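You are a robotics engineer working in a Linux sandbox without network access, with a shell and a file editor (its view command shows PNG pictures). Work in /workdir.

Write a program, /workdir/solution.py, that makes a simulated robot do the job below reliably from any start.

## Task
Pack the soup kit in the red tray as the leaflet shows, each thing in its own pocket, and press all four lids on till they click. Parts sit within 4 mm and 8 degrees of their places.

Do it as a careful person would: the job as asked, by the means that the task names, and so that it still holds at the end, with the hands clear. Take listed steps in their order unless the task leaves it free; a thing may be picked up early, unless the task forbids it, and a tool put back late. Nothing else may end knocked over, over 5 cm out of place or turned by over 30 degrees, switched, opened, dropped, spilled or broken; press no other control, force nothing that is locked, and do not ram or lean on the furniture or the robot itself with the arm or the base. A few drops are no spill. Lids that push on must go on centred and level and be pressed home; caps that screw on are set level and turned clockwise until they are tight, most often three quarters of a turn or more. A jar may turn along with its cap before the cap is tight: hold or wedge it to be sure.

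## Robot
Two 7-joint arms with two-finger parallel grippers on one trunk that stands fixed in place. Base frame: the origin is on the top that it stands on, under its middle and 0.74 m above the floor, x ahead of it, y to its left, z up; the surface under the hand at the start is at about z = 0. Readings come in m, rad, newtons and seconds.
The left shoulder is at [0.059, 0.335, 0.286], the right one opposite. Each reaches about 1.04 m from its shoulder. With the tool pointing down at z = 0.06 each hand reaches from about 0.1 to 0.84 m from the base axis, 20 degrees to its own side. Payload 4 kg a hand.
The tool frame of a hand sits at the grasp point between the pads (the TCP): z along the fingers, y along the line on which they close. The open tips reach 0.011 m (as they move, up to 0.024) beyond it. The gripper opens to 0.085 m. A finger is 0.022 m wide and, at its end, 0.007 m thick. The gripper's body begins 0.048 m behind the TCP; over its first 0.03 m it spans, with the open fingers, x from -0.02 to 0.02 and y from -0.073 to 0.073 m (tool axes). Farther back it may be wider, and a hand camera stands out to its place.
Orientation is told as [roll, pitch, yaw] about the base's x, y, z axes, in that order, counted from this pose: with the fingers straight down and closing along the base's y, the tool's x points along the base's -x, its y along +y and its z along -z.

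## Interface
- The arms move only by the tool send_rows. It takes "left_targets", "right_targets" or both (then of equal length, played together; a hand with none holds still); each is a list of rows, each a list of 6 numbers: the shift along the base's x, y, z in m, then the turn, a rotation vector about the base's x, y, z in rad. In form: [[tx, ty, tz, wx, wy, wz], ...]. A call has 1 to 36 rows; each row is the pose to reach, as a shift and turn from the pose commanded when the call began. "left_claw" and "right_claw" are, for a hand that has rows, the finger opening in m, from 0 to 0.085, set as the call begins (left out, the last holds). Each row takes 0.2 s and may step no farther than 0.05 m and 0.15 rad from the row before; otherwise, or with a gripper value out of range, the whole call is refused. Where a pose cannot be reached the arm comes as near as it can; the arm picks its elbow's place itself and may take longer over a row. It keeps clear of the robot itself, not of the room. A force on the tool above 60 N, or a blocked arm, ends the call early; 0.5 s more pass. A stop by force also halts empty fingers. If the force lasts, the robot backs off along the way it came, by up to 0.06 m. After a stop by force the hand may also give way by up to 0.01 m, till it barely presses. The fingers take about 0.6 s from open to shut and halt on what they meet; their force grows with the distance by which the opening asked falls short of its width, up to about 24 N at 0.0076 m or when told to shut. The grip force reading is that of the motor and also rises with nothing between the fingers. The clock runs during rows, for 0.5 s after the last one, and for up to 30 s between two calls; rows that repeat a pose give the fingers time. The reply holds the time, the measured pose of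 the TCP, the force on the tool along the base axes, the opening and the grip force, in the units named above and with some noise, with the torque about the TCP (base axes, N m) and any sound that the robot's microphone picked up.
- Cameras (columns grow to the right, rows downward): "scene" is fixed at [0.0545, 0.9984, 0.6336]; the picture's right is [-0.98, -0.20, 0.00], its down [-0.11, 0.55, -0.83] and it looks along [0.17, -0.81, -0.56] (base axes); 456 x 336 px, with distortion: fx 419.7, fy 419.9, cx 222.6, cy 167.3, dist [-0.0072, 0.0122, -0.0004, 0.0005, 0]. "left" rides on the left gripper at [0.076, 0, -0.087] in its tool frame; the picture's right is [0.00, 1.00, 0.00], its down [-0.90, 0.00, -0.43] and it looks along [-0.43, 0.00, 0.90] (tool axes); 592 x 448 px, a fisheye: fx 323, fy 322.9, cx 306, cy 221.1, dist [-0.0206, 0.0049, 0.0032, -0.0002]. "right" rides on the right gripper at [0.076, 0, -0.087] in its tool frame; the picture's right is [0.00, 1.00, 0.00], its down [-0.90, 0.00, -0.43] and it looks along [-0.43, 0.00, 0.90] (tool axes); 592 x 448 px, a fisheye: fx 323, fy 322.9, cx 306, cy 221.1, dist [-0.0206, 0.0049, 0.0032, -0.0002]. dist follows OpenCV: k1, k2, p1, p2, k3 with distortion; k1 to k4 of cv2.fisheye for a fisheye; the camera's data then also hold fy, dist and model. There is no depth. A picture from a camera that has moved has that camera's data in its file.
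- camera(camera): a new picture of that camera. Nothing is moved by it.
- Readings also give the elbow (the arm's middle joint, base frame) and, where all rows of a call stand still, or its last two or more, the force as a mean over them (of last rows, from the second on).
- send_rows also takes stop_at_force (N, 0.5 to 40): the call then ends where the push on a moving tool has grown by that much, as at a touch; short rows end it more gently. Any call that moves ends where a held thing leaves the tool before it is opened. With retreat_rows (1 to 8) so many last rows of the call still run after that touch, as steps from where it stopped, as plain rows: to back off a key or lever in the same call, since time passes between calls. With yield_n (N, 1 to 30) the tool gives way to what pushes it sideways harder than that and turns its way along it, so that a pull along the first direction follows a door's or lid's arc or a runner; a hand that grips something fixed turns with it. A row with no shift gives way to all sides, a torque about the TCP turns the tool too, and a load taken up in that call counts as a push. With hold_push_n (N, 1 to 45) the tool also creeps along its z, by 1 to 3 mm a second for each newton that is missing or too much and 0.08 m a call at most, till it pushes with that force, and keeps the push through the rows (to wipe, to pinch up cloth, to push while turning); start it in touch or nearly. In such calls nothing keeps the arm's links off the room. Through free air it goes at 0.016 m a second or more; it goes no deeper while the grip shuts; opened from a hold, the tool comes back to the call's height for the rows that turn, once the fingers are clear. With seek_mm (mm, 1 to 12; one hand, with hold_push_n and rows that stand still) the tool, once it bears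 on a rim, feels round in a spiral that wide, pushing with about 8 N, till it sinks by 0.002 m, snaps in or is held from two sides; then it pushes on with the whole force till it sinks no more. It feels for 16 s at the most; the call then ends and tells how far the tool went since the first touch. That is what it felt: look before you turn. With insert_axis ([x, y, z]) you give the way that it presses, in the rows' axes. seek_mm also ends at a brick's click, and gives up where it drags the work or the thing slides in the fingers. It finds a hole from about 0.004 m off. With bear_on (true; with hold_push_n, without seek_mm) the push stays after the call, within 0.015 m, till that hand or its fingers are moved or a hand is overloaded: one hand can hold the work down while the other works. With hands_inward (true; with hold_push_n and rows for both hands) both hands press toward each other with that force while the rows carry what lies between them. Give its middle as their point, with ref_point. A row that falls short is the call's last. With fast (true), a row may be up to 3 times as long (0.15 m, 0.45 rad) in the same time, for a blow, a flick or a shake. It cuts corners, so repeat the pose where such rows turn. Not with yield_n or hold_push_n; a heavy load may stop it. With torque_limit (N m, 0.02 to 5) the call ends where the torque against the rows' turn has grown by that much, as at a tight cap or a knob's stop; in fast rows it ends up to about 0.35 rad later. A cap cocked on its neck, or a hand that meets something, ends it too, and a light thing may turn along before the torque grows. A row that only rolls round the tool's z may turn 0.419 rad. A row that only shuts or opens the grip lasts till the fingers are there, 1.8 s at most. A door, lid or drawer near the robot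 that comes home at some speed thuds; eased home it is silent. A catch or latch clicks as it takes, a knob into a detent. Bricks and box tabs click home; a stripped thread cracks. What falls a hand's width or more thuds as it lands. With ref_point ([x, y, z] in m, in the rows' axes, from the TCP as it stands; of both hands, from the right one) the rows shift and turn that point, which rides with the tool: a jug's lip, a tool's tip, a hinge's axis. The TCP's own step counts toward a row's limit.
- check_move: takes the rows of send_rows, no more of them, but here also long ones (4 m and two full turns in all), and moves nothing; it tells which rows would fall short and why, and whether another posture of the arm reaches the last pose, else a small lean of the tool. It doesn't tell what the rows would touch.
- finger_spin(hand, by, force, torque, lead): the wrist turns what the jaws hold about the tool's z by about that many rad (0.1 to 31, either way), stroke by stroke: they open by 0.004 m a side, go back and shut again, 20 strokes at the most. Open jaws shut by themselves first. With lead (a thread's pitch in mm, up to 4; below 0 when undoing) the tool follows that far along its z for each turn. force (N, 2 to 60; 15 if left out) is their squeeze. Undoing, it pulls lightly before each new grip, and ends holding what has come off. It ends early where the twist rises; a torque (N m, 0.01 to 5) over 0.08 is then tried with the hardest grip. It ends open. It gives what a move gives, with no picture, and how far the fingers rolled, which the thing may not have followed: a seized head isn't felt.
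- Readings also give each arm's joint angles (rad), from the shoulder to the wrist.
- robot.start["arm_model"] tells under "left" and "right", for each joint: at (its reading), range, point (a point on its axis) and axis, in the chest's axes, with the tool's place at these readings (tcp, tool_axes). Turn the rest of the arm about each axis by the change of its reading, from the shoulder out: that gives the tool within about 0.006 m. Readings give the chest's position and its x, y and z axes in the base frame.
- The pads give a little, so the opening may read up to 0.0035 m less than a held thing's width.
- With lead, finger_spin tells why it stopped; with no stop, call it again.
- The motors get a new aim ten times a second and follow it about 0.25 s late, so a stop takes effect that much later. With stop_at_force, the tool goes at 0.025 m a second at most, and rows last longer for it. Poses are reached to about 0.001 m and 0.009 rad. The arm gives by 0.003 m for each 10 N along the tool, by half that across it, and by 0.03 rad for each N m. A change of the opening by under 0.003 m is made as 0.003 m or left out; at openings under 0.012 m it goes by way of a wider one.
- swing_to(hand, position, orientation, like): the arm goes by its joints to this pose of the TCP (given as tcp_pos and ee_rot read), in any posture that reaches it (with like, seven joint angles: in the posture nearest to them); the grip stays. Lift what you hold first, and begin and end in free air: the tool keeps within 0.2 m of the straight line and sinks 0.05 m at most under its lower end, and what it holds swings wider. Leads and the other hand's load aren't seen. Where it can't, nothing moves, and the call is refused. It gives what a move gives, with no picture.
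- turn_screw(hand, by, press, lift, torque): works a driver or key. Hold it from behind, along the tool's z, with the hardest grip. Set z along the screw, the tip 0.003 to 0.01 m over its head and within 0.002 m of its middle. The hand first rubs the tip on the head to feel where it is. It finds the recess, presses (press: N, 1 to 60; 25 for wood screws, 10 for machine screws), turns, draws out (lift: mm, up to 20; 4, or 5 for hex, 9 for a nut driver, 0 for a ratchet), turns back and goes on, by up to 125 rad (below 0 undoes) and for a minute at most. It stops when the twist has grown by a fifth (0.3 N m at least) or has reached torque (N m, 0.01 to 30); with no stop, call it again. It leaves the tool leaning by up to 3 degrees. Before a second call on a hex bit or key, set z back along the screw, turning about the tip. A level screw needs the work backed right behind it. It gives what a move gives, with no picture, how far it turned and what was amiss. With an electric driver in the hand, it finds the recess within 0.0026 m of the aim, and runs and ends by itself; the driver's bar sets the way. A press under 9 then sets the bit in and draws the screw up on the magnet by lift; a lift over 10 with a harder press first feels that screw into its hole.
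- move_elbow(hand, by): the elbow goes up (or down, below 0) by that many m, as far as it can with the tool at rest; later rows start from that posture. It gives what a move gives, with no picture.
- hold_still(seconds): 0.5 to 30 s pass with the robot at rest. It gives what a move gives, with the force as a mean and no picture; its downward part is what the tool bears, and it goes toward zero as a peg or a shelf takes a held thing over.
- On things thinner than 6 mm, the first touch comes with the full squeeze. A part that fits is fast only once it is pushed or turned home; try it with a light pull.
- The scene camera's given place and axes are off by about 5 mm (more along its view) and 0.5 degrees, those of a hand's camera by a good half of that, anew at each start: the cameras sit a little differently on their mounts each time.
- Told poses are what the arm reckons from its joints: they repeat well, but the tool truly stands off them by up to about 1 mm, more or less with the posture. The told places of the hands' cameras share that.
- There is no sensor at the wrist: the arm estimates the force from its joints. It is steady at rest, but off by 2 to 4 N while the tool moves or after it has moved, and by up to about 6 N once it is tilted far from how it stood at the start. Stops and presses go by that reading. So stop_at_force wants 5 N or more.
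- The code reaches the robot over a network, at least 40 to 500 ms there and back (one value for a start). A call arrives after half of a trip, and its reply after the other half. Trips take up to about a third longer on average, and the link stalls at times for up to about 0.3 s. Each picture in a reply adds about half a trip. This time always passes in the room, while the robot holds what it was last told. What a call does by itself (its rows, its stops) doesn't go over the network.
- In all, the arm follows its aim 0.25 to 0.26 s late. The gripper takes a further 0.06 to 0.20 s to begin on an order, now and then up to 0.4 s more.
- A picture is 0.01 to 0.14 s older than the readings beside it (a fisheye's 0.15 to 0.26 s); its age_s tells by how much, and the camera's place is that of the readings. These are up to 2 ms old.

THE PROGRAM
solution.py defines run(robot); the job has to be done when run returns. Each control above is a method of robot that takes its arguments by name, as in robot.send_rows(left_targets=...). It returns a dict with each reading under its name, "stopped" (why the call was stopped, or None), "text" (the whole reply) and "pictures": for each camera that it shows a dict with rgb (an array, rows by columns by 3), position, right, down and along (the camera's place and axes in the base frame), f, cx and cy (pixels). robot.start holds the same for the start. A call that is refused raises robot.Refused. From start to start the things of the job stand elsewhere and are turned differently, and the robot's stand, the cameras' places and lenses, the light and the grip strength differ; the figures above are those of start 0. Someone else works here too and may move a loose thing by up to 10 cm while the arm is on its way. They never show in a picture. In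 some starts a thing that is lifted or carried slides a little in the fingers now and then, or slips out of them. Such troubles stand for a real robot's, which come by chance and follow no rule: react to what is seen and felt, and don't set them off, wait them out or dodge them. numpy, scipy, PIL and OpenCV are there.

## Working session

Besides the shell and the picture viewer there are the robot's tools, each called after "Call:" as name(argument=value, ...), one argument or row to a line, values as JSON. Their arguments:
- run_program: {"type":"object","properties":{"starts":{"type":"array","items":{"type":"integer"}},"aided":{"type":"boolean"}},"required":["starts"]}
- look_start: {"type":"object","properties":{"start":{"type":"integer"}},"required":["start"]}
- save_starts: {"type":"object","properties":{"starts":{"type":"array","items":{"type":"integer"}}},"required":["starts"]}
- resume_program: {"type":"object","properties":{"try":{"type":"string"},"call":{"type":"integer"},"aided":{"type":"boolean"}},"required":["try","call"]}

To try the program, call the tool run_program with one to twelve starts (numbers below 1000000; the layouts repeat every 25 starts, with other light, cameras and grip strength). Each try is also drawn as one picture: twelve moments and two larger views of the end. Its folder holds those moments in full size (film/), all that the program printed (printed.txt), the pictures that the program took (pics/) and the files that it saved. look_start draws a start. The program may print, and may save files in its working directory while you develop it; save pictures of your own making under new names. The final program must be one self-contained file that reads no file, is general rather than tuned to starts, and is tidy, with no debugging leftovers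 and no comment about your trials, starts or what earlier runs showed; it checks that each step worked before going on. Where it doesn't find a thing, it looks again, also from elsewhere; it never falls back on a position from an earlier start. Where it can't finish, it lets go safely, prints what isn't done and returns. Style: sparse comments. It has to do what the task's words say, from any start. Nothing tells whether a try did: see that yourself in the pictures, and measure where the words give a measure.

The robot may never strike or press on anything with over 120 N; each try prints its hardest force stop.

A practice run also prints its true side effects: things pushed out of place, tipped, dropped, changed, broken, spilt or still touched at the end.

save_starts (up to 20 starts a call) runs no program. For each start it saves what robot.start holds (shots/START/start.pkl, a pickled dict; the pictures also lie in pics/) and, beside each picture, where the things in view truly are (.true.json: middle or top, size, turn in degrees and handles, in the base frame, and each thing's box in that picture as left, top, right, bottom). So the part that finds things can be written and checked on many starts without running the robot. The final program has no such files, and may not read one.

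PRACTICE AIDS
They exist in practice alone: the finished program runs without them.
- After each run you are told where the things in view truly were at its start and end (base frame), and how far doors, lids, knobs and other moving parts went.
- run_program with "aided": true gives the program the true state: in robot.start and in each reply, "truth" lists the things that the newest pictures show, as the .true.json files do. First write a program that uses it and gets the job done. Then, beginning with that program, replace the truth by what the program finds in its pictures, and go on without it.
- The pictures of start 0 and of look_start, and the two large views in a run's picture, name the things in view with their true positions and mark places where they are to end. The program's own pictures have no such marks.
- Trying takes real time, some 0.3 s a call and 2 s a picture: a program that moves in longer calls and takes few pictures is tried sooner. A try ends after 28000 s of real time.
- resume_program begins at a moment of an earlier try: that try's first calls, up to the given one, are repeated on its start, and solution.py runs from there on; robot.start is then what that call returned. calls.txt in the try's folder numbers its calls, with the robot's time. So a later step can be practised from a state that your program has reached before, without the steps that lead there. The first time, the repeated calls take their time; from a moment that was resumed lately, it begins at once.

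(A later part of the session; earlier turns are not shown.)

Call:
run_program(
  starts=[126,127,129,131,134,141],
  aided=true,
)

```text
start 126: the program ran to its end; ended at 2758 s after 1224 calls; force stops 0; side effects: none; picture: runs/052_start126/film.png
truly, at the start (base frame, m): black soup ball middle [0.223, 0.283, 0.023], turned -129.0 degrees; black soup ball middle [0.147, 0.288, 0.013], turned -58.0 degrees; black soup ball middle [0.156, 0.461, 0.013], turned 84.0 degrees; white fish ball middle [0.311, 0.334, 0.023], turned -89.0 degrees; white fish ball middle [0.312, 0.407, 0.023], turned -78.0 degrees; white fish ball middle [0.31, 0.479, 0.023], turned -83.0 degrees; fried tofu piece middle [0.391, 0.331, 0.022], turned -115.0 degrees; fried tofu piece middle [0.455, 0.472, 0.022], turned -27.0 degrees; dumpling middle [0.48, 0.366, 0.024], turned -164.0 degrees; dumpling middle [0.458, 0.422, 0.024], turned 5.0 degrees; small lime middle [0.328, 0.566, 0.013], turned 56.0 degrees; braised quail egg middle [0.55, 0.453, 0.011], turned 51.0 degrees; white seasoning pot middle [0.24, 0.209, 0.023], turned -136.0 degrees; yellow seasoning pot middle [0.161, 0.104, 0.013], turned 84.0 degrees; blue seasoning pot middle [0.15, 0.383, 0.013], turned -151.0 degrees; pot lid middle [0.252, -0.064, 0.015], turned 73.0 degrees
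truly, at the end (base frame, m): black soup ball middle [0.223, 0.283, 0.023], turned -129.0 degrees; black soup ball middle [0.147, 0.288, 0.013], turned -58.0 degrees; black soup ball middle [0.156, 0.461, 0.013], turned 84.0 degrees; white fish ball middle [0.311, 0.334, 0.023], turned -89.0 degrees; white fish ball middle [0.312, 0.407, 0.023], turned -78.0 degrees; white fish ball middle [0.31, 0.479, 0.023], turned -83.0 degrees; fried tofu piece middle [0.391, 0.331, 0.022], turned -115.0 degrees; fried tofu piece middle [0.455, 0.472, 0.022], turned -27.0 degrees; dumpling middle [0.48, 0.366, 0.024], turned -164.0 degrees; dumpling middle [0.458, 0.422, 0.024], turned 5.0 degrees; small lime middle [0.328, 0.566, 0.013], turned 56.0 degrees; braised quail egg middle [0.55, 0.453, 0.011], turned 51.0 degrees; white seasoning pot middle [0.43, 0.246, 0.026], turned -127.0 degrees; yellow seasoning pot middle [0.298, 0.134, 0.065], turned 81.0 degrees; blue seasoning pot middle [0.15, 0.383, 0.013], turned -151.0 degrees; pot lid middle [0.252, -0.064, 0.015], turned 73.0 degrees
106 Trouble: dropped on purpose
233 Trouble: dropped on purpose
298 Trouble: no yellow pot is in sight
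364 Trouble: no yellow pot is in sight
430 Trouble: no yellow pot is in sight
496 Trouble: no yellow pot is in sight
562 Trouble: no yellow pot is in sight
628 Trouble: no yellow pot is in sight
694 Trouble: no yellow pot is in sight
759 Trouble: no yellow pot is in sight
825 Trouble: no yellow pot is in sight
891 Trouble: no yellow pot is in sight
957 Trouble: no yellow pot is in sight
1023 Trouble: no yellow pot is in sight
1089 Trouble: no yellow pot is in sight
1155 Trouble: no yellow pot is in sight
1221 Trouble: no yellow pot is in sight
1224 Not done: yellow pot, blue pot, pot lid, pot lid, pot lid, white ball, white ball, white ball, black ball, black ball, black ball, tofu, tofu, dumpling, dumpling, lime, egg, tray lid
calls 1224 t 2758.2 cpu 311

start 127: the program ran to its end; ended at 2879 s after 1423 calls; force stops 0; side effects: none; picture: runs/052_start127/film.png
truly, at the start (base frame, m): black soup ball middle [0.241, 0.297, 0.023], turned -178.0 degrees; black soup ball middle [0.229, 0.407, 0.023], turned -93.0 degrees; black soup ball middle [0.229, 0.482, 0.023], turned -78.0 degrees; white fish ball middle [0.14, 0.251, 0.013], turned -62.0 degrees; white fish ball middle [0.312, 0.408, 0.023], turned -78.0 degrees; white fish ball middle [0.139, 0.367, 0.013], turned 59.0 degrees; fried tofu piece middle [0.42, 0.342, 0.022], turned -81.0 degrees; fried tofu piece middle [0.421, 0.458, 0.022], turned 1.0 degrees; dumpling middle [0.358, 0.358, 0.024], turned -28.0 degrees; dumpling middle [0.486, 0.427, 0.024], turned -129.0 degrees; small lime middle [0.368, 0.499, 0.023], turned -15.0 degrees; braised quail egg middle [0.487, 0.498, 0.022], turned -144.0 degrees; white seasoning pot middle [0.232, 0.17, 0.023], turned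 -90.0 degrees; yellow seasoning pot middle [0.179, 0.099, 0.018], turned 44.0 degrees; blue seasoning pot middle [0.138, 0.451, 0.013], turned 123.0 degrees; pot lid middle [0.278, -0.056, 0.015], turned -152.0 degrees
truly, at the end (base frame, m): black soup ball middle [0.241, 0.297, 0.023], turned -178.0 degrees; black soup ball middle [0.229, 0.407, 0.023], turned -93.0 degrees; black soup ball middle [0.229, 0.482, 0.023], turned -78.0 degrees; white fish ball middle [0.14, 0.251, 0.013], turned -62.0 degrees; white fish ball middle [0.312, 0.408, 0.023], turned -78.0 degrees; white fish ball middle [0.139, 0.367, 0.013], turned 59.0 degrees; fried tofu piece middle [0.42, 0.342, 0.022], turned -81.0 degrees; fried tofu piece middle [0.421, 0.458, 0.022], turned 1.0 degrees; dumpling middle [0.358, 0.358, 0.024], turned -28.0 degrees; dumpling middle [0.486, 0.427, 0.024], turned -129.0 degrees; small lime middle [0.368, 0.499, 0.023], turned -15.0 degrees; braised quail egg middle [0.487, 0.498, 0.022], turned -144.0 degrees; white seasoning pot middle [0.433, 0.246, 0.026], turned -126.0 degrees; yellow seasoning pot middle [0.433, 0.188, 0.026], turned 72.0 degrees; blue seasoning pot middle [0.43, 0.13, 0.026], turned -176.0 degrees; pot lid middle [0.433, 0.246, 0.037], turned -128.0 degrees
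98 Trouble: the white pot has moved
180 Trouble: stopped in row 8 (right hand): the held thing left the tool; the commanded pose is now the measured one
348 Trouble: dropped on purpose
499 Trouble: dropped on purpose
632 Trouble: dropped on purpose
883 Trouble: the pot lid does not go on
1051 Trouble: dropped on purpose
1209 Trouble: dropped on purpose
1294 Trouble: the pot lid is not where it was
1423 all placed

start 129: the program ran to its end; ended at 4086 s after 1742 calls; force stops 0; side effects: none; picture: runs/052_start129/film.png
truly, at the start (base frame, m): black soup ball middle [0.245, 0.222, 0.023], turned 147.0 degrees; black soup ball middle [0.139, 0.264, 0.013], turned 106.0 degrees; black soup ball middle [0.15, 0.337, 0.013], turned -159.0 degrees; white fish ball middle [0.311, 0.335, 0.023], turned -89.0 degrees; white fish ball middle [0.312, 0.408, 0.023], turned -78.0 degrees; white fish ball middle [0.31, 0.479, 0.023], turned -83.0 degrees; fried tofu piece middle [0.391, 0.331, 0.022], turned -115.0 degrees; fried tofu piece middle [0.525, 0.42, 0.018], turned 176.0 degrees; dumpling middle [0.477, 0.361, 0.024], turned 132.0 degrees; dumpling middle [0.465, 0.414, 0.024], turned -2.0 degrees; small lime middle [0.369, 0.534, 0.013], turned -173.0 degrees; braised quail egg middle [0.489, 0.485, 0.022], turned -37.0 degrees; white seasoning pot middle [0.172, 0.2, 0.013], turned 44.0 degrees; yellow seasoning pot middle [0.131, -0.04, 0.013], turned 172.0 degrees; blue seasoning pot middle [0.244, 0.491, 0.023], turned -29.0 degrees; pot lid middle [0.134, 0.117, 0.005], turned -100.0 degrees
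truly, at the end (base frame, m): black soup ball middle [0.245, 0.222, 0.023], turned 147.0 degrees; black soup ball middle [0.139, 0.264, 0.013], turned 106.0 degrees; black soup ball middle [0.15, 0.337, 0.013], turned -159.0 degrees; white fish ball middle [0.311, 0.335, 0.023], turned -89.0 degrees; white fish ball middle [0.312, 0.408, 0.023], turned -78.0 degrees; white fish ball middle [0.31, 0.479, 0.023], turned -83.0 degrees; fried tofu piece middle [0.391, 0.331, 0.022], turned -115.0 degrees; fried tofu piece middle [0.525, 0.42, 0.017], turned 177.0 degrees; dumpling middle [0.477, 0.361, 0.024], turned 132.0 degrees; dumpling middle [0.465, 0.414, 0.024], turned -2.0 degrees; small lime middle [0.369, 0.534, 0.013], turned -173.0 degrees; braised quail egg middle [0.489, 0.485, 0.022], turned -37.0 degrees; white seasoning pot middle [0.428, 0.245, 0.026], turned 170.0 degrees; yellow seasoning pot middle [0.428, 0.186, 0.026], turned -163.0 degrees; blue seasoning pot middle [0.428, 0.129, 0.026], turned -36.0 degrees; pot lid middle [0.428, 0.245, 0.037], turned -66.0 degrees
117 Trouble: dropped on purpose
202 Trouble: stopped in row 5 (left hand): the held thing left the tool; the commanded pose is now the measured one
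342 Trouble: dropped on purpose
520 Trouble: dropped on purpose
661 Trouble: the pot lid has moved
747 Trouble: dropped on purpose
872 Trouble: dropped on purpose
990 Trouble: no pot lid is in sight
1078 Trouble: the pot lid is not where it was
1158 Trouble: the pot lid is not where it was
1244 Trouble: the pot lid is not where it was
1311 Trouble: no pot lid is in sight
1399 Trouble: the arm falls short of its aim
1489 Trouble: the pot lid is not where it was
1569 Trouble: the pot lid is not where it was
1658 Trouble: the arm falls short of its aim
1738 Trouble: the pot lid is not where it was
1742 Not done: pot lid, white ball, white ball, white ball, black ball, black ball, black ball, tofu, tofu, dumpling, dumpling, lime, egg, tray lid
calls 1742 t 4086.0 cpu 407

start 131: the program ran to its end; ended at 3275 s after 1640 calls; force stops 0; side effects: none; picture: runs/052_start131/film.png
truly, at the start (base frame, m): black soup ball middle [0.252, 0.386, 0.023], turned 146.0 degrees; black soup ball middle [0.152, 0.345, 0.013], turned 57.0 degrees; black soup ball middle [0.23, 0.482, 0.023], turned -78.0 degrees; white fish ball middle [0.311, 0.334, 0.023], turned -89.0 degrees; white fish ball middle [0.312, 0.407, 0.023], turned -78.0 degrees; white fish ball middle [0.31, 0.479, 0.023], turned -83.0 degrees; fried tofu piece middle [0.391, 0.331, 0.022], turned -115.0 degrees; fried tofu piece middle [0.418, 0.486, 0.022], turned -111.0 degrees; dumpling middle [0.473, 0.33, 0.024], turned -91.0 degrees; dumpling middle [0.419, 0.396, 0.024], turned 16.0 degrees; small lime middle [0.375, 0.54, 0.013], turned 75.0 degrees; braised quail egg middle [0.561, 0.527, 0.012], turned -168.0 degrees; white seasoning pot middle [0.167, 0.421, 0.013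], turned -54.0 degrees; yellow seasoning pot middle [0.172, 0.165, 0.013], turned 88.0 degrees; blue seasoning pot middle [0.232, 0.322, 0.023], turned -106.0 degrees; pot lid middle [0.178, -0.025, 0.011], turned 116.0 degrees
truly, at the end (base frame, m): black soup ball middle [0.252, 0.386, 0.023], turned 146.0 degrees; black soup ball middle [0.152, 0.345, 0.013], turned 57.0 degrees; black soup ball middle [0.23, 0.482, 0.023], turned -78.0 degrees; white fish ball middle [0.311, 0.334, 0.023], turned -89.0 degrees; white fish ball middle [0.312, 0.407, 0.023], turned -78.0 degrees; white fish ball middle [0.31, 0.479, 0.023], turned -83.0 degrees; fried tofu piece middle [0.391, 0.331, 0.022], turned -115.0 degrees; fried tofu piece middle [0.418, 0.486, 0.022], turned -111.0 degrees; dumpling middle [0.473, 0.33, 0.024], turned -91.0 degrees; dumpling middle [0.419, 0.396, 0.024], turned 16.0 degrees; small lime middle [0.375, 0.54, 0.013], turned 75.0 degrees; braised quail egg middle [0.561, 0.527, 0.012], turned -168.0 degrees; white seasoning pot middle [0.431, 0.247, 0.026], turned 49.0 degrees; yellow seasoning pot middle [0.429, 0.189, 0.026], turned 94.0 degrees; blue seasoning pot middle [0.43, 0.13, 0.026], turned -91.0 degrees; pot lid middle [0.429, 0.189, 0.037], turned 131.0 degrees
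142 Trouble: dropped on purpose
300 Trouble: dropped on purpose
430 Trouble: dropped on purpose
559 Trouble: dropped on purpose
736 Trouble: something is in the way at the pot lid
828 Trouble: dropped on purpose
978 Trouble: dropped on purpose
1044 Trouble: no pot lid is in sight
1110 Trouble: no pot lid is in sight
1176 Trouble: no pot lid is in sight
1242 Trouble: no pot lid is in sight
1308 Trouble: no pot lid is in sight
1374 Trouble: no pot lid is in sight
1440 Trouble: no pot lid is in sight
1505 Trouble: no pot lid is in sight
1571 Trouble: the pot lid is out of reach
1637 Trouble: no pot lid is in sight
1640 Not done: pot lid, white ball, white ball, white ball, black ball, black ball, black ball, tofu, tofu, dumpling, dumpling, lime, egg, tray lid
calls 1640 t 3275.2 cpu 360

start 134: the program ran to its end; ended at 2836 s after 1250 calls; force stops 0; side effects: none; picture: runs/052_start134/film.png
truly, at the start (base frame, m): black soup ball middle [0.262, 0.171, 0.023], turned 116.0 degrees; black soup ball middle [0.162, 0.33, 0.013], turned -155.0 degrees; black soup ball middle [0.229, 0.482, 0.023], turned -78.0 degrees; white fish ball middle [0.311, 0.335, 0.023], turned -89.0 degrees; white fish ball middle [0.312, 0.408, 0.023], turned -78.0 degrees; white fish ball middle [0.134, 0.493, 0.013], turned 24.0 degrees; fried tofu piece middle [0.391, 0.331, 0.022], turned -115.0 degrees; fried tofu piece middle [0.484, 0.516, 0.022], turned 97.0 degrees; dumpling middle [0.49, 0.323, 0.024], turned -74.0 degrees; dumpling middle [0.403, 0.41, 0.024], turned 77.0 degrees; small lime middle [0.348, 0.592, 0.013], turned -175.0 degrees; braised quail egg middle [0.574, 0.419, 0.012], turned -97.0 degrees; white seasoning pot middle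 [0.171, 0.419, 0.013], turned 71.0 degrees; yellow seasoning pot middle [0.213, 0.064, 0.023], turned 125.0 degrees; blue seasoning pot middle [0.183, 0.264, 0.02], turned -49.0 degrees; pot lid middle [0.216, -0.019, 0.015], turned 178.0 degrees
truly, at the end (base frame, m): black soup ball middle [0.262, 0.171, 0.023], turned 116.0 degrees; black soup ball middle [0.162, 0.33, 0.013], turned -155.0 degrees; black soup ball middle [0.229, 0.482, 0.023], turned -78.0 degrees; white fish ball middle [0.311, 0.335, 0.023], turned -89.0 degrees; white fish ball middle [0.312, 0.408, 0.023], turned -78.0 degrees; white fish ball middle [0.134, 0.493, 0.013], turned 24.0 degrees; fried tofu piece middle [0.391, 0.331, 0.022], turned -115.0 degrees; fried tofu piece middle [0.484, 0.516, 0.022], turned 97.0 degrees; dumpling middle [0.49, 0.323, 0.024], turned -74.0 degrees; dumpling middle [0.403, 0.41, 0.024], turned 77.0 degrees; small lime middle [0.348, 0.592, 0.013], turned -175.0 degrees; braised quail egg middle [0.574, 0.419, 0.012], turned -97.0 degrees; white seasoning pot middle [0.43, 0.246, 0.026], turned -41.0 degrees; yellow seasoning pot middle [0.332, 0.153, 0.039], turned 109.0 degrees; blue seasoning pot middle [0.183, 0.264, 0.02], turned -49.0 degrees; pot lid middle [0.216, -0.019, 0.015], turned 178.0 degrees
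130 Trouble: dropped on purpose
258 Trouble: dropped on purpose
325 Trouble: no yellow pot is in sight
391 Trouble: no yellow pot is in sight
456 Trouble: no yellow pot is in sight
522 Trouble: no yellow pot is in sight
588 Trouble: no yellow pot is in sight
654 Trouble: no yellow pot is in sight
720 Trouble: no yellow pot is in sight
786 Trouble: no yellow pot is in sight
852 Trouble: no yellow pot is in sight
918 Trouble: no yellow pot is in sight
984 Trouble: no yellow pot is in sight
1050 Trouble: no yellow pot is in sight
1115 Trouble: no yellow pot is in sight
1181 Trouble: no yellow pot is in sight
1247 Trouble: no yellow pot is in sight
1250 Not done: yellow pot, blue pot, pot lid, pot lid, pot lid, white ball, white ball, white ball, black ball, black ball, black ball, tofu, tofu, dumpling, dumpling, lime, egg, tray lid
calls 1250 t 2835.5 cpu 486

start 141: the program ran to its end; ended at 3201 s after 1629 calls; force stops 0; side effects: none; picture: runs/052_start141/film.png
truly, at the start (base frame, m): black soup ball middle [0.205, 0.332, 0.023], turned 48.0 degrees; black soup ball middle [0.136, 0.507, 0.013], turned -27.0 degrees; black soup ball middle [0.229, 0.482, 0.023], turned -78.0 degrees; white fish ball middle [0.311, 0.335, 0.023], turned -89.0 degrees; white fish ball middle [0.312, 0.408, 0.023], turned -78.0 degrees; white fish ball middle [0.31, 0.479, 0.023], turned -83.0 degrees; fried tofu piece middle [0.403, 0.354, 0.022], turned -23.0 degrees; fried tofu piece middle [0.391, 0.404, 0.022], turned -99.0 degrees; dumpling middle [0.472, 0.33, 0.024], turned -91.0 degrees; dumpling middle [0.483, 0.389, 0.024], turned 77.0 degrees; small lime middle [0.322, 0.541, 0.013], turned 46.0 degrees; braised quail egg middle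 [0.483, 0.512, 0.022], turned -43.0 degrees; white seasoning pot middle [0.216, 0.172, 0.023], turned -167.0 degrees; yellow seasoning pot middle [0.163, -0.056, 0.013], turned 147.0 degrees; blue seasoning pot middle [0.181, 0.239, 0.019], turned -40.0 degrees; pot lid middle [0.096, 0.147, 0.005], turned -70.0 degrees
truly, at the end (base frame, m): black soup ball middle [0.205, 0.332, 0.023], turned 48.0 degrees; black soup ball middle [0.136, 0.507, 0.013], turned -27.0 degrees; black soup ball middle [0.229, 0.482, 0.023], turned -78.0 degrees; white fish ball middle [0.311, 0.335, 0.023], turned -89.0 degrees; white fish ball middle [0.312, 0.408, 0.023], turned -78.0 degrees; white fish ball middle [0.31, 0.479, 0.023], turned -83.0 degrees; fried tofu piece middle [0.403, 0.354, 0.022], turned -23.0 degrees; fried tofu piece middle [0.391, 0.404, 0.022], turned -99.0 degrees; dumpling middle [0.472, 0.33, 0.024], turned -91.0 degrees; dumpling middle [0.483, 0.389, 0.024], turned 77.0 degrees; small lime middle [0.322, 0.541, 0.013], turned 46.0 degrees; braised quail egg middle [0.483, 0.512, 0.022], turned -43.0 degrees; white seasoning pot middle [0.435, 0.244, 0.026], turned -149.0 degrees; yellow seasoning pot middle [0.433, 0.186, 0.026], turned -158.0 degrees; blue seasoning pot middle [0.435, 0.129, 0.026], turned -33.0 degrees; pot lid middle [0.433, 0.186, 0.037], turned -11.0 degrees
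112 Trouble: dropped on purpose
254 Trouble: dropped on purpose
394 Trouble: dropped on purpose
521 Trouble: dropped on purpose
798 Trouble: the pot lid does not go on
915 Trouble: dropped on purpose
1115 Trouble: dropped on purpose
1192 Trouble: the pot lid is not where it was
1270 Trouble: the pot lid is not where it was
1347 Trouble: the pot lid is not where it was
1426 Trouble: the pot lid is not where it was
1503 Trouble: the pot lid is not where it was
1629 all placed
```

```bash
cd /workdir; ls; ls src tmp | head -150; wc -l src/*; ls runs | tail -20
```

```text
log.txt
pics
runs
shots
solution.py
src
start0
texts.txt
tmp
views.jsonl
src:
a_base.py
b_hand.py
c_things.py
d_world.py
e_plan.py
f_job.py

tmp:
_S.py
a.py
b.py
ba.py
c.py
cam.py
cov.py
data.py
dbg.py
det.log
det.py
dev.py
du.py
du2.py
du3.py
e1.py
e2.py
e3.py
e4.py
e5.py
ed.py
g1.py
g2.py
g3.py
g4.py
g5.py
g6.py
g7.py
g8.py
ho.py
last.py
lib0.py
lib1.py
m0.png
m1.png
m2.png
m3.png
m6.png
mem.py
mk.py
mkworlds.py
mont.py
mont2.py
o.png
o2.png
off.py
p1.txt
p2.txt
pc.py
plan.py
q.py
r1.py
r2.py
r3.py
r4.py
r5.py
r6.py
r7.py
r_a.txt
r_b.txt
redo.py
show.py
show2.py
show3.py
show4.py
showC.pkl
sil.py
sil2.py
sil3.py
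sil4.py
sil5.py
src_v0
src_v1
src_v2
src_v3
src_v4
src_v5
t1.py
t2.py
t3.py
t4.py
t5.py
t6.py
t7.py
tab.py
tr.py
v.png
w1.log
w2.log
world0.pkl
world10.pkl
world17.pkl
world18.pkl
world2.pkl
world21.pkl
world22.pkl
world27.pkl
world33.pkl
world38.pkl
world44.pkl
world47.pkl
world49.pkl
world5.pkl
world8.pkl
world9.pkl
x3.npy
  292 src/a_base.py
  126 src/b_hand.py
  150 src/c_things.py
  253 src/d_world.py
  184 src/e_plan.py
  401 src/f_job.py
 1406 total
047_start22
047_start4
047_start9
048_start21
049_start108
049_start114
049_start117
049_start120
049_start121
049_start122
049_start123
049_start124
050_start114
051_start114
052_start126
052_start127
052_start129
052_start131
052_start134
052_start141
```

```bash
cd /workdir; cat src/a_base* src/b_hand*
```

```text
"""Packs the soup kit into the red tray in the leaflet's order and presses the four lids on."""
from dataclasses import dataclass, replace
from functools import lru_cache

import cv2
import numpy as np
from scipy.ndimage import binary_fill_holes, distance_transform_edt, map_coordinates, maximum_filter
from scipy.optimize import least_squares
from scipy.spatial.transform import Rotation

PI = np.pi
UP = np.array([0.0, 0.0, 1.0])
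DOWN_TOOL = np.diag([-1.0, 1.0, -1.0])


def turn(vector):
    return Rotation.from_rotvec(vector).as_matrix()


def yawed(angle):
    return turn(np.multiply.outer(angle, UP))


def pitched(angle):
    return turn(np.multiply.outer(angle, [0.0, 1.0, 0.0]))


def tool_axes(yaw, pitch=0.0):
    return yawed(yaw) @ pitched(pitch) @ DOWN_TOOL


def dot(a, b):
    return np.einsum("...i,...i", a, b)


def length(v):
    return np.sqrt(dot(v, v))


def unit(v):
    return v / (length(v)[..., None] + 1e-12)


def wrap(angle, period=2 * PI):
    return (angle + period / 2) % period - period / 2


def heading(axes):
    return np.arctan2(axes[..., 1, 0], axes[..., 0, 0])


def ring(count):
    a = np.arange(count) * 2 * PI / count
    return np.c_[np.cos(a), np.sin(a), np.zeros(count)]


# ---------------------------------------------------------------- the gripper

CAMERA_AT = np.array([0.076, 0.0, -0.087])


def tip_reach(opening):
    return min(0.024, np.sqrt(0.05715 ** 2 - (opening / 2 - 0.0049) ** 2) - 0.032)


def box_points(lo, hi, step):
    axes = [np.linspace(a, b, int(np.ceil((b - a) / step)) + 1) for a, b in zip(lo, hi)]
    p = np.stack(np.meshgrid(*axes), -1).reshape(-1, 3)
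    return p[(np.isclose(p, lo) | np.isclose(p, hi)).any(1)]


@lru_cache(None)
def finger_parts(opening_mm):
    """Surface points of the fingers' parts, in the tool frame."""
    half, tip = opening_mm / 2000, tip_reach(opening_mm / 1000)

    def link(a, b):
        ends = np.linspace([0, *a], [0, *b], 7)
        return (ends[:, None] + box_points([-0.019, -0.006, -0.006], [0.019, 0.006, 0.006], 0.013)).reshape(-1, 3)

    parts = [box_points([-0.011, half, tip - 0.038], [0.011, half + 0.0075, tip], 0.0045),
             box_points([-0.0075, half + 0.0075, tip - 0.042], [0.0075, half + 0.014, tip - 0.006], 0.004),
             link((half + 0.007, tip - 0.046), (0.013, -0.078)),
             link((half + 0.026, tip - 0.052), (0.060 + half * 0.15, tip - 0.099))]
    return parts + [p * [1, -1, 1] for p in parts]


@lru_cache(None)
def fingers(*openings):
    return np.vstack([part for opening in openings for part in finger_parts(round(opening * 1000))])


PALM = box_points([-0.02, -0.04, -0.095], [0.02, 0.04, -0.048], 0.014)
BODY = np.vstack([PALM,
                  box_points([-0.057, -0.026, -0.116], [-0.03, 0.026, -0.074], 0.014),
                  box_points([0.06, -0.022, -0.115], [0.1, 0.022, -0.078], 0.014),
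                  box_points([0.04, -0.046, -0.162], [0.09, 0.046, -0.138], 0.024),
                  *[ring(16) * 0.042 - UP * z for z in np.arange(0.095, 0.36, 0.035)]])


# ---------------------------------------------------------------- pictures


MAT_COLOUR = np.array([85.0, 120.0, 96.0])
SLOPE_UNIT = 1 / 8192
OPPONENTS = np.array([[1 / 3, 1, 0.5], [1 / 3, -1, 0.5], [1 / 3, 0, -1]], np.float32)


def sample(image, uv):
    flat = uv.reshape(-1, 2).astype(np.float32)
    rows = np.resize(flat, (-(-len(flat) // 1024), 1024, 2))
    out = cv2.remap(image, rows, None, cv2.INTER_LINEAR).reshape(-1, *image.shape[2:])
    return out[:len(flat)].reshape(uv.shape[:-1] + image.shape[2:]).astype(np.float32)


def tones(rgb):
    """Brightness, red against green and yellow against blue, on a log scale."""
    return np.log(rgb + 25) @ OPPONENTS


class View:
    """A hand camera's picture, white-balanced on the mat, with the fingers masked out."""

    def __init__(self, picture, hand):
        self.hand, self.tcp, self.tool = hand, hand.pos, hand.axes
        self.told_pos = np.array(picture["position"], float)
        self.told_axes = Rotation.from_matrix([picture[k] for k in ("right", "down", "along")]).as_matrix()
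        self.focal = np.array([picture["f"], picture["fy"]])
        self.centre = np.array([picture["cx"], picture["cy"]])
        self.dist = np.r_[np.array(picture["dist"])[3::-1], 1.0]
        self.mount(hand.mount)

        rgb = cv2.GaussianBlur(picture["rgb"].astype(np.float32), (0, 0), 0.8)
        r, g, b = np.moveaxis(rgb, 2, 0)
        mat = rgb[(g > 1.3 * r) & (g > 1.12 * b) & (b > 0.85 * r) & (g > 45)]
        if len(mat) > 15000:
            hand.gain = MAT_COLOUR / np.median(mat, 0)
        rgb *= hand.gain
        self.rgb = cv2.convertScaleAbs(rgb)
        soft = cv2.GaussianBlur(rgb, (0, 0), 0.6) @ OPPONENTS * np.float32([1, 2.5, 2.5])
        light = cv2.GaussianBlur(soft[..., 0], (0, 0), 8)[..., None] + 25
        self.slope = [np.int16(cv2.Sobel(soft, cv2.CV_32F, *d, scale=1 / 8) / light / SLOPE_UNIT) for d in ((1, 0), (0, 1))]

        hidden = np.zeros(rgb.shape[:2], np.uint8)
        for part in finger_parts(round(hand.opening * 1000)) + [PALM]:
            uv = self.project(self.tcp + part @ self.tool.T)
            cv2.fillConvexPoly(hidden, cv2.convexHull(uv.astype(np.int32)), 1)
        v, u = np.indices(hidden.shape)
        hidden[np.hypot(u - self.centre[0], v - self.centre[1]) > 325] = 1
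        hidden[[0, -1]] = hidden[:, [0, -1]] = 1
        self.free = 1 - cv2.dilate(hidden, np.ones((7, 7)))

    def mount(self, error):
        self.pos = self.told_pos + error[:3] @ self.told_axes
        self.axes = turn(error[3:6]) @ self.told_axes

    def project(self, points):
        q = (points - self.pos) @ self.axes.T
        r = np.sqrt(q[..., 0] ** 2 + q[..., 1] ** 2) + 1e-9
        angle = np.arctan2(r, q[..., 2])
        return q[..., :2] * (angle * np.polyval(self.dist, angle ** 2) / r)[..., None] * self.focal + self.centre

    def across(self, points, tangents):
        """Pixels of edge points, and the edges' normals in the picture."""
        uv = self.project(points)
        t = unit(self.project(points + 0.0005 * tangents) - uv)
        return uv, np.stack([-t[..., 1], t[..., 0]], -1)

    def colours(self, points):
        uv = self.project(points)
        return sample(self.rgb, uv), sample(self.free, uv) > 0


def steepness(view, points):
    ray = view.pos - points
    return (ray[..., 2] ** 2 / dot(ray, ray)) ** 5 / ray[..., 2] ** 2


class Grid:
    """A level raster over the work area."""

    def __init__(self, lo, hi, step):
        self.lo, self.step = np.array(lo, float), step
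        self.xy = np.stack(np.meshgrid(*[np.arange(a, b, step) for a, b in zip(lo, hi)], indexing="ij"), -1)

    def at(self, z):
        return np.dstack([self.xy, np.broadcast_to(z, self.xy.shape[:2])])

    def mosaic(self, views, z):
        """Mean colours at height z, steep near views counting most, and where any view reaches."""
        points = self.at(z)
        total, weight = np.zeros(points.shape), np.zeros(points.shape[:2])
        for view in views:
            rgb, free = view.colours(points)
            w = free * steepness(view, points)
            total += rgb * w[..., None]
            weight += w
        return (total / (weight[..., None] + 1e-9)).astype(np.float32), weight > 0.1

    def patches(self, mask):
        count, labels = cv2.connectedComponents(mask.astype(np.uint8))
        return [self.xy[labels == k] for k in range(1, count)]


AREA = Grid((0.02, -0.54), (0.72, 0.8), 0.002)


def rectangle(xy):
    """Middle, heading of the short side, and (short, long) size of the smallest rectangle round points."""
    middle, size, degrees = cv2.minAreaRect((xy * 1000).astype(np.float32))
    yaw = np.radians(degrees) + (PI / 2 if size[0] > size[1] else 0)
    return np.array(middle) / 1000, wrap(yaw, PI), np.sort(size) / 1000


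def opened(mask, size):
    return cv2.morphologyEx(mask.astype(np.uint8), cv2.MORPH_OPEN, cv2.getStructuringElement(cv2.MORPH_ELLIPSE, (size, size)))


def closed(mask, size):
    return cv2.morphologyEx(mask.astype(np.uint8), cv2.MORPH_CLOSE, cv2.getStructuringElement(cv2.MORPH_ELLIPSE, (size, size)))


# ---------------------------------------------------------------- the tray

MAT_TOP = 0.010
FLOOR, POCKET_TOP, RIM = MAT_TOP + 0.003, MAT_TOP + 0.011, MAT_TOP + 0.041
TRAY_HALF = np.array([0.085, 0.110])
WALL = 0.002


def placed(local, pose):
    return local @ yawed(pose[2]).T + [pose[0], pose[1], 0.0]


def tray_outline(view, pose, span):
    """Finds the rim's outer edge near where pose puts it: (tray points, pixels, normals, share found)."""
    eye = (view.pos - [pose[0], pose[1], 0]) @ yawed(pose[2])
    local, tangents = [], []
    for out in ring(4).round():
        along = np.cross(UP, out)
        reach, extent = abs(out[:2]) @ TRAY_HALF, abs(along[:2]) @ TRAY_HALF - 0.008
        if eye @ out < reach - 0.02:  # a wall seen edge-on is too thin to measure
            local.append(out * reach + UP * RIM + np.linspace(-extent, extent, 50)[:, None] * along)
            tangents.append(np.tile(along, (50, 1)))
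    local, tangents = np.vstack(local), np.vstack(tangents) @ yawed(pose[2]).T
    uv, normal = view.across(placed(local, pose), tangents)
    steps = np.arange(-span, span + 0.1, 0.25)
    line = uv[:, None] + steps[:, None] * normal[:, None]
    rgb = sample(view.rgb, line)
    profile = rgb @ [1, -1.6, 0]
    fall = profile[:, :-4] - profile[:, 4:]
    peak = fall.argmax(1)
    w = np.clip(fall - fall.max(1, keepdims=True) / 2, 0, None) * (abs(np.arange(fall.shape[1]) - peak[:, None]) < 12)
    offset = w @ steps[2:-2] / (w.sum(1) + 1e-9)
    free = sample(view.free, line).all(1)
    found = free & (rgb[:, 0, 0] > rgb[:, 0, 1] + 6) & (profile[:, -1] < np.minimum(profile[:, 0] - 35, -30))
    return local[found], (uv + offset[:, None] * normal)[found], normal[found], found.sum() / max(free.sum(), 40)


def fit_tray(views, pose, calibrate=False):
    """Refines the tray's pose, and with calibrate the mount of the views' camera. None if it isn't there."""
    hand = views[0].hand
    start = np.r_[pose, hand.mount]
    x, free = start.copy(), len(start) if calibrate else 3

    def misses(head):
        full = np.r_[head, x[free:]]
        out = [(full - start)[:3] * 60, full[3:9] * 100, full[9:] * 10]
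        for view, (local, uv, normal, _) in zip(views, outlines):
            if calibrate:
                view.mount(full[3:])
            out.append(((view.project(placed(local, full[:3])) - uv) * normal).sum(1) + full[9])
        return np.concatenate(out)

    for span in (22, 12, 6, 5):
        outlines = [tray_outline(view, x[:3], span) for view in views]
        x[:free] = least_squares(misses, x[:free], loss="soft_l1", f_scale=0.3, x_scale=0.001).x
    if max(o[3] for o in outlines) < 0.5 or np.median(abs(misses(x[:free])[10:])) > 1.2:
        return None
    hand.mount = x[3:]
    return x[:3]


def find_tray(views):
    rgb, seen = AREA.mosaic(views, RIM - 0.015)
    best, pose = 0.82, None
    for xy in AREA.patches(opened(binary_fill_holes(closed(seen & (rgb[..., 0] > 1.9 * rgb[..., 1]), 5)), 9)):
        middle, yaw, size = rectangle(xy)
        filled = len(xy) * AREA.step ** 2 / size.prod()
        if (abs(size - 2 * TRAY_HALF) < 0.035).all() and filled > best:
            best, pose = filled, np.r_[middle, yaw]
    return pose
# ---------------------------------------------------------------- the arms

SHOULDER = np.array([0.06, 0.33, 0.2858])
UPPER_ARM, FOREARM, WRIST = 0.4208, 0.3143, 0.3095
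JOINT_LOW = np.array([-3.05, -2.19, -3.05, 0.04, -3.05, -2.04, -3.05])
JOINT_HIGH = np.array([3.05, 2.19, 3.05, 2.49, 3.05, 2.04, 3.05])


class Trouble(Exception):
    """A step did not go as planned."""


class Hand:
    def __init__(self, robot, name):
        self.robot, self.name, self.side = robot, name, 1 if name == "left" else -1
        self.shoulder = SHOULDER * [1, self.side, 1]
        self.mount, self.gain = np.zeros(7), np.ones(3)
        self.clicked = False
        self.read(robot.start)

    def read(self, reply):
        keys = "tcp_pos", "ee_rot", "force", "joint angles", "opening", "finger_force"
        self.pos, rpy, self.force, self.joints, self.opening, self.pinch = (np.array(reply[f"{self.name}_{key}"]) for key in keys)
        self.axes = Rotation.from_euler("xyz", rpy).as_matrix() @ DOWN_TOOL
        self.clicked |= "snap" in reply["text"]
        return reply

    def posture(self, pos, axes):
        """Joint angles with the elbow up."""
        wrist = pos - WRIST * axes[:, 2] - self.shoulder
        azimuth = np.arctan2(wrist[1], wrist[0])
        bend = np.arccos(np.clip((wrist @ wrist - UPPER_ARM ** 2 - FOREARM ** 2) / (2 * UPPER_ARM * FOREARM), -1, 1))
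        lean = (np.arctan2(np.hypot(*wrist[:2]), wrist[2])
                - np.arctan2(FOREARM * np.sin(bend), UPPER_ARM + FOREARM * np.cos(bend)))
        a, b, c = Rotation.from_matrix((yawed(azimuth) @ pitched(lean + bend)).T @ axes @ yawed(PI)).as_euler("ZYZ")
        if abs(a) > PI / 2:
            a, b, c = wrap(a + PI), -b, wrap(c + PI)
        return np.array([-self.side * azimuth, lean, 0, bend, self.side * a, b, self.side * c])

    def slack(self, pos, axes):
        """How far the joints stay from their limits, the wrist from lying straight and the arm from the other one."""
        joints = self.posture(pos, axes)
        reach, other = (pos - WRIST * axes[:, 2] - self.shoulder)[:2], self.shoulder[:2] * [0, -2]
        apart = length(other - reach * np.clip(other @ reach / (reach @ reach), 0, 1))
        return min(np.min(joints - JOINT_LOW), np.min(JOINT_HIGH - joints), joints[5] - 0.2, 4 * (apart - 0.105))

    def way(self, start, end, step, turn_step=0.11):
        """Poses from start to end, turning the way round that the wrist's range allows."""
        ends = []
        for pos, axes in (start, end):
            side = np.cross(-UP, axes[:, 2])
            lean = unit(side) * np.arctan2(length(side), -axes[2, 2])
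            joints = self.posture(pos, axes)
            rough = -self.side * (joints[0] + joints[6]) - PI
            ends.append(np.r_[pos, lean, rough + wrap(heading(turn(-lean) @ axes @ DOWN_TOOL) - rough)])
        d = ends[1] - ends[0]
        x = np.linspace(*ends, int(2 + max(length(d[:3]) / step, (length(d[3:6]) + abs(d[6])) / turn_step)))[1:]
        return x[:, :3], turn(x[:, 3:6]) @ yawed(x[:, 6]) @ DOWN_TOOL

    def send(self, rows, claw=None, **options):
        """Plays rows and tells whether a touch ended them."""
        options[f"{self.name}_targets"] = rows.tolist()
        if claw is not None:
            options[f"{self.name}_claw"] = float(claw)
        stopped = self.read(self.robot.send_rows(**options))["stopped"]
        if stopped and rows.any() and "as much as was asked" not in stopped:
            raise Trouble(stopped)
        return bool(stopped)

    def move(self, pos, axes=None, step=0.025, **options):
        places, turns = self.way((self.pos, self.axes), (pos, self.axes if axes is None else axes), step)
        for k in range(0, len(places), 24):
            rows = np.c_[places[k:k + 24] - self.pos, Rotation.from_matrix(turns[k:k + 24] @ self.axes.T).as_rotvec()]
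            if self.send(np.vstack([rows, rows[-1]]), **options):
                return False
        return True

    def glide(self, pos, axes):
        """Goes straight there by the shortest turn, whichever way the tool points."""
        whole = np.r_[pos - self.pos, Rotation.from_matrix(axes @ self.axes.T).as_rotvec()]
        self.send(np.linspace(0, whole, 24))

    def settle(self, pos, axes, tolerance=0.0005):
        for _ in range(6):
            if length((self.pos - pos) * [1, 1, 0.4]) < tolerance and abs(heading(self.axes @ axes.T)) < 0.005:
                break
            self.move(pos, axes, step=0.005)

    def lower(self, pos, axes, step=0.002):
        """Feels its way to pos and tells whether it got there. A stop only counts when it repeats."""
        for attempt in range(6):
            before = self.pos
            if self.move(pos, axes, step, stop_at_force=6) or attempt and length(self.pos - before) < 0.001:
                break
        return self.pos[2] - pos[2] < 0.0015

    def pause(self):
        self.send(np.zeros((1, 6)))

    def grip(self, opening):
        self.send(np.zeros((5, 6)), claw=opening)

    def clasp(self, force, narrowest):
        """Shuts by the smallest steps that the gripper makes, till the pads press with this force."""
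        for step in (0.0022, 0.0026, 0.0028, 0.0028):
            self.grip(self.opening - step)
            readings = [self.pinch]
            for _ in range(2):
                self.pause()
                readings.append(self.pinch)
            self.pinch = np.mean(readings)
            if self.pinch > force or self.opening < narrowest:
                break

    def swing(self, pos, axes):
        orientation = Rotation.from_matrix(axes @ DOWN_TOOL).as_euler("xyz").tolist()
        self.read(self.robot.swing_to(hand=self.name, position=pos.tolist(), orientation=orientation,
                                      like=self.posture(pos, axes).tolist()))

    def raise_elbow(self):
        if abs(self.joints[2]) > 0.3:
            self.read(self.robot.move_elbow(hand=self.name, by=0.2))

    def look(self):
        self.pause()
        return View(self.robot.camera(camera=self.name)["pictures"][self.name], self)
```

```bash
cd /workdir; cat src/c_things*
```

```text
# ---------------------------------------------------------------- the things


@dataclass(eq=False)
class Kind:
    """Half sizes, the inset of rounded edges and the depths past the middle that the fingertips may reach are in mm.

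    Colours are tones of the top's middle, the top's rim and the rest. The profile lists width and height from the top
    down, as shares of the half sizes.
    """
    name: str
    form: str
    half: tuple
    middle: tuple = None
    rim: tuple = None
    rest: tuple = None
    depths: tuple = (5, 3.5)
    profile: tuple = ((1, 1), (1, -1))
    soft: bool = False
    inset: float = 0.0

    def __post_init__(self):
        self.half = np.array(self.half) / 1000
        self.width = 2 * self.half[1]
        corners = np.array([[1, 1, 0], [-1, 1, 0], [-1, -1, 0], [1, -1, 0]]) if self.form == "box" else ring(28)
        levels = [(corners * width + UP * height) * self.half for width, height in self.profile]
        top, foot = levels[0], levels[-1]
        onward = np.roll(top, -1, 0) - top
        up = np.tile(UP, (len(top), 1))
        faces = [up] + [unit(np.cross(a - b, -onward)) for a, b in zip(levels, levels[1:])] + [-up]
        count = 1 if self.form != "box" else 7 if self.width < 0.1 else 30
        lines = [(level, np.roll(level, -1, 0) - level, a, b, count) for level, a, b in zip(levels, faces, faces[1:])]
        lines += [(b, a - b, side, np.roll(side, 1, 0), int(length(a - b)[0] / 0.006))
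                  for a, b, side in zip(levels, levels[1:], faces[1:])]
        edges = [(start + run * (k + 0.5) / count, unit(run), a, b)
                 for start, run, a, b, count in lines for k in range(count)]
        self.points, self.tangents, self.face_a, self.face_b = map(np.vstack, zip(*edges))
        self.corners = np.vstack(levels)
        self.lying = np.arccos(-faces[1][0, 2])
        self.visible = self.points * (1 - self.inset / 1000 / self.half)
        patches = [(top * [0.45, 0.45, 0.9], up, self.middle), (top * [0.95, 0.95, 1], up, self.rim),
                   ((top + levels[1] + onward) / 2, faces[1], self.rest), (foot * [0.5, 0.5, 1], -up, self.rest)]
        self.patches = [patch for patch in patches if patch[2]]


def pot(name, filling, wall):
    return Kind(name, "round", (20.5, 20.5, 13), filling, wall, wall, depths=(3, 0, -3), profile=((1, 1), (0.85, -1)))


CREAM, FRIED = (5.25, 0.04, 0.1), (5.07, 0.26, 0.66)
BLACK_BALL = Kind("black ball", "ball", (14, 14, 13), (4.5, 0.01, 0.04))
WHITE_BALL = Kind("white ball", "ball", (14.2, 14.2, 13), CREAM)
LIME = Kind("lime", "ball", (13.3, 13.3, 13), (4.62, -0.32, 0.52))
EGG = Kind("egg", "ball", (11.6, 11.6, 11.5), (4.59, 0.28, 0.37))
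TOFU = Kind("tofu", "box", (15, 15, 12), FRIED, rest=FRIED, depths=(2, -1, -4), soft=True, inset=1.1)
DUMPLING = Kind("dumpling", "round", (15, 15, 14), (5.15, 0.12, 0.2), (5.0, 0.08, 0.5), (5.0, 0.1, 0.58),
                depths=(5, 2, -1), profile=((1, 0.9), (0.95, -0.67), (0.69, -1)), soft=True)
WHITE_POT = pot("white pot", (4.64, 0.79, 0.58), (5.15, 0.03, 0.03))
YELLOW_POT = pot("yellow pot", (4.62, 0.34, 0.57), (4.88, 0.13, 0.6))
BLUE_POT = pot("blue pot", CREAM, (4.87, -0.22, -0.3))
POT_LID = Kind("pot lid", "round", (23, 23, 4.5), depths=(2.8, 1.5, 0, -2.5, -5))
HANDLE = Kind("tray lid", "box", (35, 11, 10.5), (5.3, 0, 0), depths=(6.5,), inset=1.1)
LEAFLET = Kind("leaflet", "box", (150, 210, 1))
MAT = Kind("mat", "box", (158, 358.5, 0.1))


@dataclass(eq=False)
class Thing:
    kind: Kind
    pos: np.ndarray
    axes: np.ndarray
    score: float = 0.0

    @property
    def tilt(self):
        return np.arccos(np.clip(self.axes[2, 2], -1, 1))


def outline(kind, pos, axes, eye):
    """Edge points, tangents and weights of a thing at many poses, as seen from the eye."""
    if kind.form == "ball":
        ray = unit(pos - eye)[:, None]
        a = unit(np.cross(ray, [0.6, 0.8, 0.0]))
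        b = np.cross(ray, a)
        c, s = ring(40).T[:2, :, None]
        return pos[:, None] + kind.half[0] * (a * c + b * s), b * c - a * s, np.ones((len(pos), 40))
    to_eye = (eye - pos)[:, None] @ axes - kind.points
    a, b = (dot(to_eye, face) > 0 for face in (kind.face_a, kind.face_b))
    crease = dot(kind.face_a, kind.face_b) < 0.45
    weight = (a != b) + 0.6 * ((a == b) & crease & (a | (kind is POT_LID)))
    turned = axes.transpose(0, 2, 1)
    return pos[:, None] + kind.visible @ turned, kind.tangents @ turned, weight


def edge_match(kind, pos, axes, views):
    """How well the pictures' edges follow the outline, from 0 to 1, for many poses."""
    total, count = np.zeros(len(pos)), 1e-6
    for view in views:
        points, tangents, weight = outline(kind, pos, axes, view.pos)
        used = weight > 0
        uv, normal = view.across(points[used], tangents[used])
        du, dv = (sample(slope, uv) * SLOPE_UNIT for slope in view.slope)
        across = length(du * normal[:, :1] + dv * normal[:, 1:])
        along = length(dv * normal[:, :1] - du * normal[:, 1:])
        strength = np.zeros(weight.shape)
        strength[used] = (across - along) / (across + (0.015 if kind in (POT_LID, WHITE_BALL) else 0.03))
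        weight[used] *= sample(view.free, uv)
        total, count = total + (strength * weight).sum(1), count + weight.sum(1)
    return total / np.maximum(count, 15 * len(views))


def fit(thing, views, spread, frame=np.eye(3), rest=None, rounds=9):
    """Searches round the thing's pose; spread is in mm and degrees along the frame's axes."""
    random = np.random.default_rng(0)
    sigma = np.array(spread) * np.repeat([0.001, PI / 180], 3)
    mean, cov = np.zeros(6), np.diag(sigma ** 2)

    def poses(x):
        pos, axes = thing.pos + x[:, :3] @ frame.T, turn(x[:, 3:] @ frame.T) @ thing.axes
        if rest:
            pos[:, 2] = rest(thing.kind, pos, axes) + x[:, 2]
        return pos, axes

    for _ in range(rounds):
        x = random.multivariate_normal(mean, cov, 24 * np.count_nonzero(sigma) + 8)
        x[0] = mean
        score = edge_match(thing.kind, *poses(x), views) - 0.002 * ((x / (sigma + 1e-6)) ** 2).sum(1)
        best = x[np.argsort(-score)[:len(x) // 8]]
        mean, cov = best.mean(0), 0.25 * cov + 0.9 * np.cov(best.T)
    pos, axes = poses(mean[None])
    return Thing(thing.kind, pos[0], axes[0], edge_match(thing.kind, pos, axes, views)[0])


def colour_miss(thing, views, over=np.max):
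    """How far the colours seen are from the kind's own, from 0 to 1. Faces that look sideways may lie in the shade."""
    kind, misses = thing.kind, []
    for points, normals, colour in kind.patches:
        normals, squares = normals @ thing.axes.T, []
        for view in views:
            if kind.form == "ball":
                at, facing, shade = thing.pos + ring(8) * kind.half * 0.55, True, 0.0
            else:
                at, facing = thing.pos + points @ thing.axes.T, normals @ unit(view.pos - thing.pos) > 0.35
                shade = np.minimum(1 - normals[:, 2:], 1)
            rgb, free = view.colours(at)
            miss = (tones(rgb) - colour) / ([0.45, 0.13, 0.16] + shade * np.array([0.6, 0.02, 0.06]))
            squares += list(dot(miss, miss)[free & facing])
        if len(squares) > 3:
            misses.append(1 - 6 / (np.median(squares) + 6))
    return over(misses) if misses else 0.3 * bool(kind.patches)
```

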